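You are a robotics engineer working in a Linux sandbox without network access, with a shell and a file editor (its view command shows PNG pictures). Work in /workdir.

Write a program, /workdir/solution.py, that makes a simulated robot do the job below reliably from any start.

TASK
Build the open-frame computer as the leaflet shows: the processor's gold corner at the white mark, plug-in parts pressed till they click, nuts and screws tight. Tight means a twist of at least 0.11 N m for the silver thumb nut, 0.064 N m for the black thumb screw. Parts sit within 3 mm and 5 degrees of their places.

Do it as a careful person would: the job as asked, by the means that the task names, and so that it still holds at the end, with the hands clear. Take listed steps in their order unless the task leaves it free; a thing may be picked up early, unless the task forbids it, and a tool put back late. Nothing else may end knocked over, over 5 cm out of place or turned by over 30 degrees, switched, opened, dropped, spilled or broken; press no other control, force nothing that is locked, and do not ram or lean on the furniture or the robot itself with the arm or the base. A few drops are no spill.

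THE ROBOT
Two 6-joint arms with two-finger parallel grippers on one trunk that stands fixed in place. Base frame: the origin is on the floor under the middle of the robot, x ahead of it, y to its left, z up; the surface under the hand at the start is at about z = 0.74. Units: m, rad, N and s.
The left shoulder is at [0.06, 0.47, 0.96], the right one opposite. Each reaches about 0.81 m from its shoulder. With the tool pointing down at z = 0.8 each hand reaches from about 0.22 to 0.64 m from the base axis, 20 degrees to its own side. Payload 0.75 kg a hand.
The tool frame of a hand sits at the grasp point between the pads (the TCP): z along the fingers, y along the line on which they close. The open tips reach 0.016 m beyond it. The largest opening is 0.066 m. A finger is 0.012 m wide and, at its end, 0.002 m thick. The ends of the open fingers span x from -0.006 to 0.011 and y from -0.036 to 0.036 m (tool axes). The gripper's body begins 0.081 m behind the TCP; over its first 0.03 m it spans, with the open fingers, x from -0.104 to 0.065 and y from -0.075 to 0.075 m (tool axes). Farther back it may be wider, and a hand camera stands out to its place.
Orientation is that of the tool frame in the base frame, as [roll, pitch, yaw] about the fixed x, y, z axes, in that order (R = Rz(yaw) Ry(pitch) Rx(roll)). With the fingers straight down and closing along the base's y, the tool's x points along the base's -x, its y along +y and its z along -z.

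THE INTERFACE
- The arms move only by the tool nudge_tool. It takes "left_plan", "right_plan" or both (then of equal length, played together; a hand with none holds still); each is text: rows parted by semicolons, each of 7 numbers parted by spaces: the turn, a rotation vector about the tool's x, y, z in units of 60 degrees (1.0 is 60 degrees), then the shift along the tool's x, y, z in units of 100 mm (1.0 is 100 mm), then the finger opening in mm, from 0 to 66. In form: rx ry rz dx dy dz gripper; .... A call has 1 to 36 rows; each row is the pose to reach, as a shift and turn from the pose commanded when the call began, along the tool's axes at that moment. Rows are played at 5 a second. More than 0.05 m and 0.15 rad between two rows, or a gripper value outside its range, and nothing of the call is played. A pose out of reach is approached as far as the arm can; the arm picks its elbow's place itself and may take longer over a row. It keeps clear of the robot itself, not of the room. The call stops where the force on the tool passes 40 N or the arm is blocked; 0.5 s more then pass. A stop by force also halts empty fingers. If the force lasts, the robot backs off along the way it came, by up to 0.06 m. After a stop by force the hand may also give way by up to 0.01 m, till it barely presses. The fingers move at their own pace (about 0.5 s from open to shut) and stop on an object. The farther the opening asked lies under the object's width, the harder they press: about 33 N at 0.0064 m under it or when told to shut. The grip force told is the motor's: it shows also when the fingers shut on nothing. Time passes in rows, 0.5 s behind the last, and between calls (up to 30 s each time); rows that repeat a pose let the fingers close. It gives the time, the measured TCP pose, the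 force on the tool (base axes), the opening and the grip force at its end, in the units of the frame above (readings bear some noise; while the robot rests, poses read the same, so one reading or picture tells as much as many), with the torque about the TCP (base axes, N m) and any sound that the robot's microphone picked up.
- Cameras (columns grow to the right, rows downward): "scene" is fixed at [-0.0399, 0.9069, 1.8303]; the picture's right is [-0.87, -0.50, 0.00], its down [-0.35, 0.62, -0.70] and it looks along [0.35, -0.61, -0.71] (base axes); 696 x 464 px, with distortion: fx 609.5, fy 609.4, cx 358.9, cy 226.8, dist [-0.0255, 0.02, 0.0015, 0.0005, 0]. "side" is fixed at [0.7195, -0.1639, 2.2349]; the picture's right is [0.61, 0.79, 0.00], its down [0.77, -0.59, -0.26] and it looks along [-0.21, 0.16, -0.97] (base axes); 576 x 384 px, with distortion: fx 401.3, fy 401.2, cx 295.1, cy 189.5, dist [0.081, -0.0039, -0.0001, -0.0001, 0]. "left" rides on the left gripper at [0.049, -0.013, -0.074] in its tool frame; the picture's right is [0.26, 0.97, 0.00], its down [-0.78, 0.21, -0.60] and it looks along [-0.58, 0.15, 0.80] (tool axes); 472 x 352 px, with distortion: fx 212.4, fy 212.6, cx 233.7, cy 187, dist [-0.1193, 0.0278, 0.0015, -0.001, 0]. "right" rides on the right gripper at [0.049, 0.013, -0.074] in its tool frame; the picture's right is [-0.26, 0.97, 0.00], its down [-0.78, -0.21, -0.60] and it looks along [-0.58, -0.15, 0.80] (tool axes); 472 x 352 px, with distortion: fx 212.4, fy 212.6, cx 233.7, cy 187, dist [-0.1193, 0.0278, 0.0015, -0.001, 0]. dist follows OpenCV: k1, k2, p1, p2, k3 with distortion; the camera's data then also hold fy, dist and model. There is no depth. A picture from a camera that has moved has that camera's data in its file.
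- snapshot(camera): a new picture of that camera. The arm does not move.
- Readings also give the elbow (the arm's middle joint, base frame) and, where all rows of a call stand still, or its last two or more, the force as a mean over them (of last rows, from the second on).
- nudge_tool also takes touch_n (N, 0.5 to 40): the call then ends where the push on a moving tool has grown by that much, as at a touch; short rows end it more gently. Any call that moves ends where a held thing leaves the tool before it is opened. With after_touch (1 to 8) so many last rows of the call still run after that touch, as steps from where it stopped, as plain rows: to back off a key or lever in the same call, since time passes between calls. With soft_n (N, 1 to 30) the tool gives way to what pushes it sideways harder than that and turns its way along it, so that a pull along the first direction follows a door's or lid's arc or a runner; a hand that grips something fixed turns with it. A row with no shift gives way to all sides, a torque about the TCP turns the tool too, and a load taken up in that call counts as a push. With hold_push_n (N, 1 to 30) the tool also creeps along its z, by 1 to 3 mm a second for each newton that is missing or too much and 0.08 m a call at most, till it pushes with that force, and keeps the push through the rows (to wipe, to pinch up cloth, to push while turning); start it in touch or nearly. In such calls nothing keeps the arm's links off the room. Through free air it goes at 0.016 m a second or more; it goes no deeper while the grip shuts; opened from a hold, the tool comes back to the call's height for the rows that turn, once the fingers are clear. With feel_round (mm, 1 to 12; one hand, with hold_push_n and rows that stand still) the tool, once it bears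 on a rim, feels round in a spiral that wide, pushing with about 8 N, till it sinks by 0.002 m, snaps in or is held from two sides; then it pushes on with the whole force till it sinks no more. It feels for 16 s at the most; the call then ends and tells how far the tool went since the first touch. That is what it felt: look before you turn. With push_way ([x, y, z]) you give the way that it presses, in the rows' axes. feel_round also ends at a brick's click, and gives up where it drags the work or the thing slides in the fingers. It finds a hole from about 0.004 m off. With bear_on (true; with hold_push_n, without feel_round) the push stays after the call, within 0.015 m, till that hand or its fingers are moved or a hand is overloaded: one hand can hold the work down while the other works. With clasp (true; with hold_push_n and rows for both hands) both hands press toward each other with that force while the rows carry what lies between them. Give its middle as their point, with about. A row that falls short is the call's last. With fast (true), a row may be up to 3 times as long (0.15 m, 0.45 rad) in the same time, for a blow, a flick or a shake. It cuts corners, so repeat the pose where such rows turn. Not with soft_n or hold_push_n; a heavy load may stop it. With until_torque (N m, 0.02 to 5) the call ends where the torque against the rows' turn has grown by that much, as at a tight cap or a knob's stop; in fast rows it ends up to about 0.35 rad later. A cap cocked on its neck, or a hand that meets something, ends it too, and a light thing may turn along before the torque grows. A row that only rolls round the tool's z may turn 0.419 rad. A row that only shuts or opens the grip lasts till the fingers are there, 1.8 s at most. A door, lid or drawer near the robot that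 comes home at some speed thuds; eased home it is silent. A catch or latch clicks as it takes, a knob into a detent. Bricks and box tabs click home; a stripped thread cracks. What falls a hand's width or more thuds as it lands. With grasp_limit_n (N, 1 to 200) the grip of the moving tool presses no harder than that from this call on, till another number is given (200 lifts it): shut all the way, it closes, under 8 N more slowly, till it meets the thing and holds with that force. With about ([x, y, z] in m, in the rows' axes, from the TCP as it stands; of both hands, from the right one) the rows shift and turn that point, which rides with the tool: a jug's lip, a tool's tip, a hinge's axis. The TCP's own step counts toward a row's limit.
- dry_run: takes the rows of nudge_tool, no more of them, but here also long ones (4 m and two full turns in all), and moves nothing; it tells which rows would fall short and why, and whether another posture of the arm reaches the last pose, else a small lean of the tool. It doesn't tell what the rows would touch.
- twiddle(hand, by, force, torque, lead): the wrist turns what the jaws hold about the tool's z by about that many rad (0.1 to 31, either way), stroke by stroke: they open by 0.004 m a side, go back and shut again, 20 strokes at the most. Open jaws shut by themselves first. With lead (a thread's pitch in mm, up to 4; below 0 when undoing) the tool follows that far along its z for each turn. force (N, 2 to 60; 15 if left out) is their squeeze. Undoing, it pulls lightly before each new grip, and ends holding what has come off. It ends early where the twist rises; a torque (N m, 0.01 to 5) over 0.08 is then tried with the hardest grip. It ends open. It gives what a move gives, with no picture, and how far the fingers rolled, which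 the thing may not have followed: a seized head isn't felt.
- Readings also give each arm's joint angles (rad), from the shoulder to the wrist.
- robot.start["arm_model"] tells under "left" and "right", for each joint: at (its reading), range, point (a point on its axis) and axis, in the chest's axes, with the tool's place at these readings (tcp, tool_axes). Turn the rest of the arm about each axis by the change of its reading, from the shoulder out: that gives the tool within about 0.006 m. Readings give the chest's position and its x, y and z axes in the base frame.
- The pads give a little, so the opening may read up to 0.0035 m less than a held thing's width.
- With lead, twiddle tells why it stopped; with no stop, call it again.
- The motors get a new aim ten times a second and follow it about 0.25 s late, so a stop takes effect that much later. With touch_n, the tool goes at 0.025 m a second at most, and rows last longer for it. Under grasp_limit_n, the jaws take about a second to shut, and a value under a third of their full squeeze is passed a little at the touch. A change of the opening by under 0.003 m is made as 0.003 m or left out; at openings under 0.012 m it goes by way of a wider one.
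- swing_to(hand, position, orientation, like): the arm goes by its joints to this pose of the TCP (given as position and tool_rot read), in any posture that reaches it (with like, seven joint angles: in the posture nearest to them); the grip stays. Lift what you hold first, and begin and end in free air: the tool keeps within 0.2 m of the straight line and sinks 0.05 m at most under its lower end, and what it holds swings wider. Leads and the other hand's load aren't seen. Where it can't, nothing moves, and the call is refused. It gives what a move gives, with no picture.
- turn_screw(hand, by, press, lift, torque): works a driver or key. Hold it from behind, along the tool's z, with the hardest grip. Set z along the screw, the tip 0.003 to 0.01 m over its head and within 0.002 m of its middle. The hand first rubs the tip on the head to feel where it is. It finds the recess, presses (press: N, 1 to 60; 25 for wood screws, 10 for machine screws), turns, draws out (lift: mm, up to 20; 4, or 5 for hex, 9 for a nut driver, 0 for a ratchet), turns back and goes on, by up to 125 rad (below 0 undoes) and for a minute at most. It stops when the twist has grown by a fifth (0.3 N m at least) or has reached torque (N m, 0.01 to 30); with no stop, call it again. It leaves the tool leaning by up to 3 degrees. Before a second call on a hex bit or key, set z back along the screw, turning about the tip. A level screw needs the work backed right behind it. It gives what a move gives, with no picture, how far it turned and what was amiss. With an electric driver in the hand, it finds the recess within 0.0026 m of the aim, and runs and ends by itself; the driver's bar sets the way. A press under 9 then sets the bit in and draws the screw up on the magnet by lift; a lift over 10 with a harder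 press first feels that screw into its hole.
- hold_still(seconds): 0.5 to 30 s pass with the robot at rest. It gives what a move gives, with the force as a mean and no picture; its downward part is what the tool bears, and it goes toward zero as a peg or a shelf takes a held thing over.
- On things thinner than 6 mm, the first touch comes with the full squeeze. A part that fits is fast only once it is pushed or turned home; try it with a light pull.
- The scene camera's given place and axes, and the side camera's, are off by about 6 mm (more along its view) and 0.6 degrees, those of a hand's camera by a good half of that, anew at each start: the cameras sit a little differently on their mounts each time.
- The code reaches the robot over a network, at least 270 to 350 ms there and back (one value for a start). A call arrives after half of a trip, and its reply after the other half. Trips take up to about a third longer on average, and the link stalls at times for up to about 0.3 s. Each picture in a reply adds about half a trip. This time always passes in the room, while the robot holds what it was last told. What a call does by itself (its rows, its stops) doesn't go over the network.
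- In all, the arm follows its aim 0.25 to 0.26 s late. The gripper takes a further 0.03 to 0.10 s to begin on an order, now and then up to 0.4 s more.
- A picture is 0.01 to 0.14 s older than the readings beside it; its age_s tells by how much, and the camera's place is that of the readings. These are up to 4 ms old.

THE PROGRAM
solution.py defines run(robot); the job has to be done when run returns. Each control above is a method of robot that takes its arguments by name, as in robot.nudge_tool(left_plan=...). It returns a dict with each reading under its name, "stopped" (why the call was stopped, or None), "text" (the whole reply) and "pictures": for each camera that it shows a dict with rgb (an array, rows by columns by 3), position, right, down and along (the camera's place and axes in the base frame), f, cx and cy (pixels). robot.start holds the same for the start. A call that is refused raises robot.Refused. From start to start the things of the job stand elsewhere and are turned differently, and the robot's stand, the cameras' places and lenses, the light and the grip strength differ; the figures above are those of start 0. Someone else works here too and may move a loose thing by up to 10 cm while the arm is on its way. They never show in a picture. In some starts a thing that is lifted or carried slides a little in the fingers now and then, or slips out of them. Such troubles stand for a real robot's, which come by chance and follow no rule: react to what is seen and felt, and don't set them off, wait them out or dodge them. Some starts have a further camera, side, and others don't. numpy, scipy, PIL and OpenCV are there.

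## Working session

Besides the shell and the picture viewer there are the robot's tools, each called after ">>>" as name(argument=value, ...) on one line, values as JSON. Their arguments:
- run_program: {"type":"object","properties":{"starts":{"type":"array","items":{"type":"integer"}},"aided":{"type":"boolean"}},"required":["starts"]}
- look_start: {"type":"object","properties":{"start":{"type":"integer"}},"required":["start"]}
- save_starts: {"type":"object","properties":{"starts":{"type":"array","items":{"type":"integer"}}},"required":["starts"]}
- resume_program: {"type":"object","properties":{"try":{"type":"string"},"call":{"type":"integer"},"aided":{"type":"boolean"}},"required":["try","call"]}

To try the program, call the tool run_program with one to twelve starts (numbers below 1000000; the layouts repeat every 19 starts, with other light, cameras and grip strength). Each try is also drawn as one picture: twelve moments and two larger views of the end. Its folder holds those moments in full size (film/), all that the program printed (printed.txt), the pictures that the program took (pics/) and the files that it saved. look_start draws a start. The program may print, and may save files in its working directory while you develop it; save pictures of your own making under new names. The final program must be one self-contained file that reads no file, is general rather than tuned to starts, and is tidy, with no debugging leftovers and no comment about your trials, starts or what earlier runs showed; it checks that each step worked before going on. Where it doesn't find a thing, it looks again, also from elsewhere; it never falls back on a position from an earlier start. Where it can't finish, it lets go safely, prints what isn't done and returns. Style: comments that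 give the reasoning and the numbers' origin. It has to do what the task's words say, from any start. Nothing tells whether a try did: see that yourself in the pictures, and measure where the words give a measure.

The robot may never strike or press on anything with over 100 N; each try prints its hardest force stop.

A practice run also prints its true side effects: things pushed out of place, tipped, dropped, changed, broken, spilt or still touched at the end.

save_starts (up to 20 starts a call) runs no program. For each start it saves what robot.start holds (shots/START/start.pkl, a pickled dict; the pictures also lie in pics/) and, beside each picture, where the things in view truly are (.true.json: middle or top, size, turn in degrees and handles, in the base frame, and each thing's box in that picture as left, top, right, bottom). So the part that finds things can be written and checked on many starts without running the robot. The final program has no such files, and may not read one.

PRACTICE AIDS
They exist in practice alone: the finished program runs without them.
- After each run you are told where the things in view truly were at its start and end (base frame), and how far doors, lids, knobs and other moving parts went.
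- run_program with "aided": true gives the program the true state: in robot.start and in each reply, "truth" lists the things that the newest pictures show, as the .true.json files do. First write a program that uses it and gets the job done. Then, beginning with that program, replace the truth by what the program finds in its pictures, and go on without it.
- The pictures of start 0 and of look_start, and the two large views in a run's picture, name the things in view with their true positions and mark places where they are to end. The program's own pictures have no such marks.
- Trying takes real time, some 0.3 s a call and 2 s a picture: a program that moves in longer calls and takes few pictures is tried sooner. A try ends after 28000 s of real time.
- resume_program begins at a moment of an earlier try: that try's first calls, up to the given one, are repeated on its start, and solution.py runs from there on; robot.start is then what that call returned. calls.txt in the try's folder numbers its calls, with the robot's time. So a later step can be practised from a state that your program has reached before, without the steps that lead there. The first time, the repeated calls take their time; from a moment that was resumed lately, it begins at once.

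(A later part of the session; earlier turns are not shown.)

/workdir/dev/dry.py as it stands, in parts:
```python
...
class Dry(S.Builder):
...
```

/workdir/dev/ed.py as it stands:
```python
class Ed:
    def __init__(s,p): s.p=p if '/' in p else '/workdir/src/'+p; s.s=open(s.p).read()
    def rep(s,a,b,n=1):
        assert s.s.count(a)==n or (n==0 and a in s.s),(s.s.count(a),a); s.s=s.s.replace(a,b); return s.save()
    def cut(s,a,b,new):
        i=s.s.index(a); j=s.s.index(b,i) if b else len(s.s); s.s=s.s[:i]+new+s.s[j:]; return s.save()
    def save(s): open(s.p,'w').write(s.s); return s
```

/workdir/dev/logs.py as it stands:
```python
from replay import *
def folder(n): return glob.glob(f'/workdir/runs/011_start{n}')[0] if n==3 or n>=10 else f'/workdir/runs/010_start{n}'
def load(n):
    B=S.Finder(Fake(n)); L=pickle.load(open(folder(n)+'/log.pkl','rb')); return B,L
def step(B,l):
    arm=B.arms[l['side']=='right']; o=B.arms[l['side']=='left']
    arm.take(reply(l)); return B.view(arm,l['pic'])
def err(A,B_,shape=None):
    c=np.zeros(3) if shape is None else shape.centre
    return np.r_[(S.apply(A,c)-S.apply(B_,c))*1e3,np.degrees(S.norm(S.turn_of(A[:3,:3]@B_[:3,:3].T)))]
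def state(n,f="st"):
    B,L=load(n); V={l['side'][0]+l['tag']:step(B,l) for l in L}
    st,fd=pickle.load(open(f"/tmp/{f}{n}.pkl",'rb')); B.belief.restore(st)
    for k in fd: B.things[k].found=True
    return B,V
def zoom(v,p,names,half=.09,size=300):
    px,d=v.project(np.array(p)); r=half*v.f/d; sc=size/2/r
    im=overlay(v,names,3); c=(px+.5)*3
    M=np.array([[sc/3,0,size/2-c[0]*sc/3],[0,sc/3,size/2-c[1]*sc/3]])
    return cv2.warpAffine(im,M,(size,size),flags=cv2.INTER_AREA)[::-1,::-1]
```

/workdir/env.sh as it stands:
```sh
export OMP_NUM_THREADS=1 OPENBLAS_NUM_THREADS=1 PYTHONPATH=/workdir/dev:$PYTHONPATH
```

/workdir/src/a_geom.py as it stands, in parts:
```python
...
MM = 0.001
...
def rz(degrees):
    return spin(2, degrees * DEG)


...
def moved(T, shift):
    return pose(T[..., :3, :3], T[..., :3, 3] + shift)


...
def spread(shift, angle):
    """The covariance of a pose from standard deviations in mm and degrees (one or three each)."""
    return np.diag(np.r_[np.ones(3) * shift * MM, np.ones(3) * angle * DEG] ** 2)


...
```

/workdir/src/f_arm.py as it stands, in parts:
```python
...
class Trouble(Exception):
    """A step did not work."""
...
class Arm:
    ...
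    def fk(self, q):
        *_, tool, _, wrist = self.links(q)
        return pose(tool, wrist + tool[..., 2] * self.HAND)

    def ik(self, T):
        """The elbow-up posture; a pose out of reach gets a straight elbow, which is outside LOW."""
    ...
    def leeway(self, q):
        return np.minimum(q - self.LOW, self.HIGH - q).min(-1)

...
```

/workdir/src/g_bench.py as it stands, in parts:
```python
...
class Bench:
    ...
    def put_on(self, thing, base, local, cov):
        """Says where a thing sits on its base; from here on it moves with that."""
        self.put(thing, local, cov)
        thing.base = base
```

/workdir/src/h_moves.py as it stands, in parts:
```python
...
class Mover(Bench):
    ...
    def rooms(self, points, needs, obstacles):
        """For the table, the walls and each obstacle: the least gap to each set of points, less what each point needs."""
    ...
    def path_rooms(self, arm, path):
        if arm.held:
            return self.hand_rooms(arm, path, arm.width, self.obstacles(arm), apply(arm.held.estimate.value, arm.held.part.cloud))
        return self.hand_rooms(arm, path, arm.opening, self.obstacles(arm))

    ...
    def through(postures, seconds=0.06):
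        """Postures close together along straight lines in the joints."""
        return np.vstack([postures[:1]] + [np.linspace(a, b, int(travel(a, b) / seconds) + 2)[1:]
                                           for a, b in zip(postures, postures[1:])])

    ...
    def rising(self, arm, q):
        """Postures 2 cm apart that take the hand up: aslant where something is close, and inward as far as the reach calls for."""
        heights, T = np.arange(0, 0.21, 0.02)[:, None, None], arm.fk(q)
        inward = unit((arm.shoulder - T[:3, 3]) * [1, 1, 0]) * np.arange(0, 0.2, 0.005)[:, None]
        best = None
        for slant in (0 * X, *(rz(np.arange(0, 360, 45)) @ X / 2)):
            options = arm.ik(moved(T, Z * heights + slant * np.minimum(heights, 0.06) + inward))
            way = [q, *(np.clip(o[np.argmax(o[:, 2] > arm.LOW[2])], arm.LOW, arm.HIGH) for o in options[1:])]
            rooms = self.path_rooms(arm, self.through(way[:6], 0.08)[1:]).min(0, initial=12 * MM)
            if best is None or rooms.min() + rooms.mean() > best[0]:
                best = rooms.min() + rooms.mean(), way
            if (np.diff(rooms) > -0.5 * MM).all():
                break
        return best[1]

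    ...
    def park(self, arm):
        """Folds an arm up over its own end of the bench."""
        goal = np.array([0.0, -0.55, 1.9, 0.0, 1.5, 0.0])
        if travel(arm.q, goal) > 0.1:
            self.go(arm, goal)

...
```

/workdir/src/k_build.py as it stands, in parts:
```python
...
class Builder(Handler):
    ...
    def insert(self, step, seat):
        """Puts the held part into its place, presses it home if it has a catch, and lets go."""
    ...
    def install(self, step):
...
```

```bash
cd /workdir; . ./env.sh; cd dev; cat > /tmp/r.py <<'EOF'
import sys; sys.path.insert(0,'/workdir/dev')
from dry import *
np.set_printoptions(suppress=True,precision=2,linewidth=200)
import collections
cnt=collections.Counter()
class D(Dry):
    def is_free(s,arm,postures,end_rooms,safe):
        r=super().is_free(arm,postures,end_rooms,safe)
        if r: cnt[round(safe*1e3),min(len(postures),3)]+=1; s.last=safe
        return r
    def route(s,arm,goal):
        names=['floor','wall','stand']+[k for k,t in s.things.items() if t.found and t.arm is not arm]+['obody','ofing','olimb1','olimb2','self']
        try:
            w=super().route(arm,goal)
            if s.last>.008: return w
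            raise S.Trouble('tight')
        except S.Trouble as e:
            R=s.path_rooms(arm,np.array([arm.q,goal]))
            print(e,getattr(s,'last',0),sys._getframe(2).f_code.co_name,arm.held and arm.held.name,arm.q,goal,[[(names[i],round(float(R[i,j])*1e3,1)) for i in np.argsort(R[:,j])[:2]] for j in (0,1)])
            if 'tight' in str(e): return w
            raise
for n in map(int,sys.argv[1].split(',')):
    B=D(n); B.note=lambda *w: None
    for st in S.STEPS:
        if st.name=='fan' and len(sys.argv)>2: break
        B.install(st)
    print(cnt)
EOF
timeout 280 python3 -u /tmp/r.py 5 1 | cut -c1-300 & timeout 280 python3 -u /tmp/r.py 3 | cut -c1-300; wait
```

```text
no free way for the arm 0.01 approach None [-1.05  0.78  1.12  0.12  1.18  2.05] [-0.7   0.87  1.28  0.92  1.43 -0.53] [[('stand', 22.0), ('memory 1', 22.4)], [('disk', 8.5), ('fan', 11.5)]]
cooler: no free way for the arm; trying again
no free way for the arm 0.01 approach None [-1.05  0.78  1.12  0.12  1.18  2.05] [-0.7   0.87  1.28  0.92  1.43 -0.53] [[('stand', 22.0), ('memory 1', 22.5)], [('disk', 8.5), ('fan', 11.5)]]
cooler: no free way for the arm; trying again
no free way for the arm 0.01 approach None [-1.05  0.78  1.12  0.12  1.18  2.05] [-0.7   0.87  1.28  0.92  1.43 -0.53] [[('stand', 22.0), ('memory 1', 22.6)], [('disk', 8.5), ('fan', 11.5)]]
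cooler: no free way for the arm; trying again
no free way for the arm 0.01 approach None [-1.05  0.78  1.12  0.12  1.18  2.05] [-0.7   0.87  1.28  0.92  1.43 -0.53] [[('stand', 22.0), ('memory 1', 22.6)], [('disk', 8.5), ('fan', 11.5)]]
cooler: no free way for the arm; trying again
tight 0 approach None [-1.05  0.78  1.12  0.12  1.18  2.05] [-0.7   0.87  1.28  0.92  1.43 -0.53] [[('stand', 22.0), ('memory 1', 22.7)], [('disk', 8.5), ('fan', 11.5)]]
tight 0.005 approach None [-0.48  0.85  1.59  1.17  1.4  -2.44] [ 0.2   0.66  1.3  -0.24  1.32  2.13] [[('cooler', 12.2), ('fan', 18.7)], [('wall', 10.5), ('cooler', 11.0)]]
Counter({(20, 3): 25, (20, 2): 16, (10, 2): 1, (0, 3): 1, (5, 3): 1})
tight 0.005 approach None [-0.35  0.89  1.35  1.18  1.21 -2.16] [0.1  0.94 0.7  0.   1.5  2.08] [[('cooler', 10.5), ('disk', 14.9)], [('cooler', 15.0), ('wall', 29.4)]]
Counter({(20, 2): 33, (20, 3): 33, (10, 3): 6, (10, 2): 1, (5, 3): 1})
```

```bash
cd /workdir; . ./env.sh; cd dev; cat > /tmp/r2.py <<'EOF'
import sys; sys.path.insert(0,'/workdir/dev')
from dry import *
np.set_printoptions(suppress=True,precision=1,linewidth=220)
for n,name,goal in ((5,'cooler',[-0.7,0.87,1.28,0.92,1.43,-0.53]),):
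    B=Dry(n)
    for st in S.STEPS:
        if st.name==name: break
        B.put_on(B.things[st.name],B.things[st.base],st.seat,S.spread(1,1))
    arm=B.arms[0]; goal=np.array(goal); B.park(B.arms[1])
    names=['floor','wall','stand']+[k for k,t in B.things.items() if t.found and t.arm is not arm]+['obody','ofing','olimb1','olimb2','self']
    print(arm.fk(goal).round(2).tolist())
    w=np.array(B.rising(arm,goal)); R=B.path_rooms(arm,w); print(arm.fk(w)[:,:3,3].T*1e3); print(R.min(0)*1e3,[names[i] for i in R.argmin(0)])
    for slant in (0 * S.X, *(S.rz(np.arange(0, 360, 45)) @ S.X / 2),*(S.rz(np.arange(0, 360, 45)) @ S.X*1.2)):
        h=np.arange(0,.13,.01)[:,None]; q=arm.ik(S.moved(arm.fk(goal),S.Z*h+slant*np.minimum(h,.06))); R=B.path_rooms(arm,q); print(slant,R.min(0)*1e3,names[R.min(1).argmin()],arm.leeway(q).min())
EOF
timeout 280 python3 -u /tmp/r2.py
```

```text
[[-0.88, 0.32, 0.35, 0.53], [0.47, 0.49, 0.74, 0.28], [0.07, 0.81, -0.58, 0.83], [0.0, 0.0, 0.0, 1.0]]
[[ 526.   526.   526.   526.   526.   526.   526.   526.   526.   526.   526. ]
 [ 283.5  283.5  283.5  283.5  283.5  283.5  283.5  283.5  283.5  283.5  283.5]
 [ 828.   848.   868.   888.   908.   928.   948.   968.   988.  1008.  1028. ]]
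[ 8.  -0.5  6.1 17.8 29.4 30.  30.  30.  30.  30.  30. ] ['disk', 'cooler', 'cooler', 'cooler', 'cooler', 'stand', 'stand', 'stand', 'stand', 'stand', 'stand']
[0. 0. 0.] [ 8.   7.6 -0.5  0.3  6.1 11.9 17.8 23.6 29.4 30.  30.  30.  30. ] cooler 0.2799999999999997
[0.5 0.  0. ] [ 8.   6.  -3.6 -4.9 -1.1  2.4  6.6 13.8 21.9 30.  30.  30.  30. ] cooler 0.2799999999999997
[0.4 0.4 0. ] [ 8.   4.8 -4.9 -5.  -5.   1.6  9.6 17.  29.4 30.  30.  30.  30. ] cooler 0.2799999999999997
[0.  0.5 0. ] [ 8.   5.2 -4.5 -4.9 -5.   0.   9.3 16.4 26.8 30.  30.  30.  30. ] cooler 0.2799999999999997
[-0.4  0.4  0. ] [ 8.   7.1 -1.6 -1.9  3.2  8.2 13.3 19.1 24.9 30.  30.  30.  30. ] cooler 0.2799999999999997
[-0.5  0.   0. ] [ 8.   7.8  2.7  7.2 13.  19.8 25.8 27.9 30.  30.  30.  30.  30. ] cooler 0.2799999999999997
[-0.4 -0.4  0. ] [ 8.   4.4  0.8  3.1 12.9 10.8 20.6 28.4 30.  30.  30.  30.  30. ] disk 0.2799999999999997
[-0.  -0.5  0. ] [ 8.   3.1 -1.8  3.2  7.8 10.7 20.7 29.1 30.  30.  30.  30.  30. ] disk 0.2799999999999997
[ 0.4 -0.4  0. ] [ 8.   4.7  0.7  3.2  9.8 11.3 20.7 28.  30.  30.  30.  30.  30. ] cooler 0.2799999999999997
[1.2 0.  0. ] [ 8.   3.8 -3.3  3.3  8.7 17.1 19.6 24.7 29.8 30.  30.  30.  30. ] cooler 0.1557993033244448
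[0.8 0.8 0. ] [ 8.   0.9 -4.6 -5.2 -3.2  5.6 13.8 21.9 30.  30.  30.  30.  30. ] cooler 0.2799999999999997
[0.  1.2 0. ] [ 8.   1.8 -4.9 -5.2 -3.   3.8 12.1 19.  30.  30.  30.  30.  30. ] cooler 0.2799999999999997
[-0.8  0.8  0. ] [ 8.   6.2 -3.   6.9  9.4 13.9 20.6 27.6 30.  30.  30.  30.  30. ] cooler 0.2799999999999997
[-1.2  0.   0. ] [ 8.   7.5  7.   6.6  6.9  9.1 11.  22.9 30.  30.  30.  30.  30. ] disk 0.2799999999999997
[-0.8 -0.8  0. ] [ 8.  -0.8 -6.8  1.1  0.6 10.6 14.1 23.1 30.  30.  30.  30.  30. ] disk 0.2799999999999997
[-0.  -1.2  0. ] [ 8.  -3.9 -3.7 -7.1  3.   4.8 12.5 22.1 30.  30.  30.  30.  30. ] disk 0.19666327022057672
[ 0.8 -0.8  0. ] [ 8.  -0.  -6.6  3.3  0.9 10.9 21.  25.  30.  30.  30.  30.  30. ] disk -0.015719590360930902
```

```bash
cd /workdir; . ./env.sh
cat > /tmp/e5.py <<'EOF'
import sys; sys.path.insert(0,'/workdir/dev')
from ed import Ed
e=Ed('h_moves.py')
e.rep("for slant in (0 * X, *(rz(np.arange(0, 360, 45)) @ X / 2)):","for slant in (0 * X, *(rz(np.arange(0, 360, 45)) @ X / 2), *(rz(np.arange(0, 360, 45)) @ X)):")
e.rep('''            rooms = self.path_rooms(arm, self.through(way[:6], 0.08)[1:]).min(0, initial=12 * MM)
            if best is None or rooms.min() + rooms.mean() > best[0]:
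                best = rooms.min() + rooms.mean(), way
''','''            rooms = self.path_rooms(arm, self.through(way[:6], 0.06)).min(0, initial=12 * MM)
            if best is None or rooms[1:].min() + rooms.mean() > best[0]:
                best = rooms[1:].min() + rooms.mean(), way
''')
EOF
python3 /tmp/e5.py; python3 dev/build.py dev/wrap.py dev/x7.py; cd dev; timeout 280 python3 -u /tmp/r.py 5,7 1 | cut -c1-300 & timeout 280 python3 -u /tmp/r.py 3,13 1 | cut -c1-300; wait
```

```text
NO ATTR reshape 609
2890 lines
tight 0.005 approach None [-1.05  0.78  1.12  0.12  1.18  2.05] [-0.7   0.87  1.28  0.92  1.43 -0.53] [[('stand', 22.0), ('memory 1', 22.4)], [('disk', 8.5), ('fan', 11.5)]]
Counter({(20, 3): 25, (20, 2): 16, (10, 2): 1, (5, 3): 1, (10, 3): 1})
tight 0.005 approach None [ 0.38  0.59  2.32 -2.27  1.02  2.95] [-0.04  0.9   0.8   0.09  1.68  0.36] [[('wall', 9.5), ('cooler', 12.0)], [('cooler', 14.0), ('frame', 30.0)]]
Counter({(20, 3): 46, (20, 2): 36, (10, 3): 4, (5, 3): 2, (10, 2): 1})
tight 0.005 approach None [-0.35  0.89  1.35  1.18  1.21 -2.16] [0.1  0.94 0.7  0.   1.5  2.08] [[('cooler', 10.5), ('disk', 14.9)], [('cooler', 15.0), ('wall', 29.4)]]
Counter({(20, 3): 20, (20, 2): 19, (10, 3): 4, (5, 3): 1})
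tight 0.005 approach None [-0.37  0.9   1.46  1.28  1.3  -2.33] [0.13 0.8  1.   0.   1.34 2.06] [[('disk', 4.2), ('cooler', 12.2)], [('cooler', 11.0), ('wall', 11.9)]]
Counter({(20, 3): 41, (20, 2): 39, (10, 3): 5, (5, 3): 2})
```

```bash
cd /workdir; ls runs | awk -F_ '{print $1}' | uniq -c | tail -14 | tr '\n' ' '; echo; grep -H "TROUBLE.*\(slipped\|left the tool\)" runs/02*/log.txt | sed 's/runs.//; s/.log.txt//' | cut -c1-150; grep -il "slip\|slid" runs/028*/*.txt runs/028*/*.json 2>/dev/null | head; ls runs/028_start150
```

```text
      2 015       3 016       6 017      12 018      12 020       1 021      12 022      12 023       1 024       1 025       1 026       1 027      12 028       6 029 
022_start103:106 263 TROUBLE processor the processor has slipped out
022_start111:31 101 TROUBLE processor stopped in row 5 (left hand): the held thing left the tool; the commanded pose is now the measured one
022_start113:107 276 TROUBLE processor the processor has slipped out
023_start122:43 123 TROUBLE processor stopped in row 4 (left hand): the held thing left the tool; the commanded pose is now the measured one
023_start122:112 252 TROUBLE processor stopped in row 2 (left hand): the held thing left the tool; the commanded pose is now the measured one
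023_start123:33 102 TROUBLE processor stopped in row 4 (left hand): the held thing left the tool; the commanded pose is now the measured one
028_start133:1062 2802 TROUBLE screw 2 stopped in row 4 (right hand): the held thing left the tool; the commanded pose is now the measured one
028_start137:819 2040 TROUBLE graphics card stopped in row 4 (right hand): the held thing left the tool; the commanded pose is now the measured one
028_start146:703 1712 TROUBLE graphics card stopped in row 10 (right hand): the held thing left the tool; the commanded pose is now the measured one
028_start150:363 1060 TROUBLE heat shield stopped in row 5 (left hand): the held thing left the tool; the commanded pose is now the measured one
runs/028_start133/log.txt
runs/028_start134/log.txt
runs/028_start135/log.txt
runs/028_start136/log.txt
runs/028_start137/log.txt
runs/028_start138/log.txt
runs/028_start142/log.txt
runs/028_start143/log.txt
runs/028_start145/log.txt
runs/028_start146/log.txt
calls.pkl
calls.txt
film
film.png
log.txt
pics
printed.txt
solution.py
views.pkl
```

```bash
cd /workdir; grep -B14 -A6 "TROUBLE.*left the tool" runs/028_start150/log.txt | cut -c1-200; grep -B6 -A2 "TROUBLE.*left the tool" runs/028_start133/log.txt runs/028_start137/log.txt runs/028_start146/log.txt -h| cut -c1-200; cat runs/028_start150/printed.txt | tail -20 | cut -c1-300
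```

```text
342 1008 LEG heat shield left 2.42 True [-0.006 0.004 -1] [0.001 0.001 -1] [0.362 0.039 0.762] [0.001 0.001 1] True
343 1013   * nudge_tool stopped in row 16 (left hand): the force on the tool passed its limit at 61 N (the readings are from after the stop); the commanded pose is now the measured one stopped in row 
343 1013 TROUBLE heat shield stopped in row 16 (left hand): the force on the tool passed its limit at 61 N (the readings are from after the stop); the commanded pose is now the measured one
351 1028 again 0.43/1.75
351 1028 LEG heat shield left 1.87 True [0.015 0 -1] [0.001 0.001 -1] [0.362 0.039 0.762] [-0.001 -0.001 1] True
354 1042 confirm heat shield 0.489
356 1045 fits [[0.3 263.4]]
356 1045 settle [1.6 -0.4 2.3] [-0.092 -0.85 -0.93]
358 1048 fits [[0.3 271.1]]
358 1048 settle [-1 0.6 -0.9] [-0.126 -0.359 0.351]
359 1051 settle [0.031 -0.779 0.735] [-0.132 -0.069 -0.264]
360 1053 shut 21.3 22
362 1055 lifted 21.3 [-1.2 -0.5 0.2 0.1 -1.4 0.1]
363 1060   * nudge_tool stopped in row 5 (left hand): the held thing left the tool; the commanded pose is now the measured one stopped in row 5 (left hand): the held thing left the tool; the commanded
363 1060 TROUBLE heat shield stopped in row 5 (left hand): the held thing left the tool; the commanded pose is now the measured one
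369 1068 again -0.13/-2.47
371 1071 seek heat shield 1 0.513 0.512 0 [0.319 0.44 0.754] [0.962 0.145 0.23]
373 1079 seek heat shield 2 0.532 0.429 1 [0.317 0.436 0.762] [0.942 0.107 -0.319]
375 1085 seek heat shield 3 0.486 0.423 2 [0.32 0.438 0.757] [0.903 0.283 -0.323]
375 1085 TROUBLE heat shield no way to take the heat shield to its place
381 1098 again 0.29/2.24
1057 2791 settle [2.7 -1.2 3.5] [0.076 -0.545 -0.206]
1058 2794 settle [0.8 -1.9 1.9] [-0.089 -0.211 0.102]
1059 2796 settle [1.9 -1.3 2] [-0.068 -0.33 -0.188]
1060 2799 settle [0.3 -1.2 1.5] [-0.11 -0.081 0.121]
1061 2800 shut 12.2 14
1062 2802   * nudge_tool stopped in row 4 (right hand): the held thing left the tool; the commanded pose is now the measured one stopped in row 4 (right hand): the held thing left the tool; the comman
1062 2802 TROUBLE screw 2 stopped in row 4 (right hand): the held thing left the tool; the commanded pose is now the measured one
1069 2818 refit right tray 0.00219 139 0.00203 [0.161 -0.376 0.003]
1071 2823 refit right tray 0.00404 307 0.00468 [-5.3 -4.4 -0]
--
813 2027 settle [0.6 -1.6 1] [0.112 -0.289 -0.334]
814 2030 settle [2.7 -0.4 3.4] [0.003 -0.734 -0.143]
815 2032 settle [1.5 0.9 3.7] [0.322 -0.404 -0.108]
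816 2034 settle [-1.2 1.1 1.6] [0.026 0.035 0.182]
817 2036 shut 1.8 1.5
819 2040   * nudge_tool stopped in row 4 (right hand): the held thing left the tool; the commanded pose is now the measured one stopped in row 4 (right hand): the held thing left the tool; the command
819 2040 TROUBLE graphics card stopped in row 4 (right hand): the held thing left the tool; the commanded pose is now the measured one
825 2050 again -0.05/-0.71
827 2054 seek graphics card 1 0.71 0.247 0 [0.595 -0.305 0.761] [-0.999 -0.027 -0.043]
--
697 1700 settle [1.2 -4 0.2] [0.031 0.135 -0.182]
698 1702 settle [1 -3.9 0] [-0.015 -0.079 -0.375]
700 1704 fits [[0.2 157.1]]
700 1704 settle [0.4 -2.8 0] [-0.198 0.193 -0.091]
701 1707 shut 3.9 1.5
703 1712   * nudge_tool stopped in row 10 (right hand): the held thing left the tool; the commanded pose is now the measured one stopped in row 10 (right hand): the held thing left the tool; the comma
703 1712 TROUBLE graphics card stopped in row 10 (right hand): the held thing left the tool; the commanded pose is now the measured one
707 1718 refit right tray 0.0523 111 0.67 [-9.3 -4.4 -0.3]
709 1723 again -0.12/-0.90
nut 2: the nut was not found; trying again
heat shield: stopped in row 16 (left hand): the force on the tool passed its limit at 61 N (the readings are from after the stop); the commanded pose is now the measured one; trying again
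heat shield: stopped in row 5 (left hand): the held thing left the tool; the commanded pose is now the measured one; trying again
heat shield: no way to take the heat shield to its place; trying again
heat shield: no way to take the heat shield to its place; trying again
heat shield: no way to take the heat shield to its place; trying again
heat shield: no way to take the heat shield to its place; trying again
heat shield: no way to take the heat shield to its place; trying again
cooler: stopped in row 3 (left hand): the force on the tool passed its limit at 40 N (the readings are from after the stop); the commanded pose is now the measured one; trying again
failed: ['nut 2', 'heat shield', 'cooler']
```

```bash
cd /workdir; . ./env.sh; echo '{"cap":900}' > dev/skip.json; python3 dev/build.py dev/wrap.py dev/x7.py
```

```text
NO ATTR reshape 609
2890 lines
```

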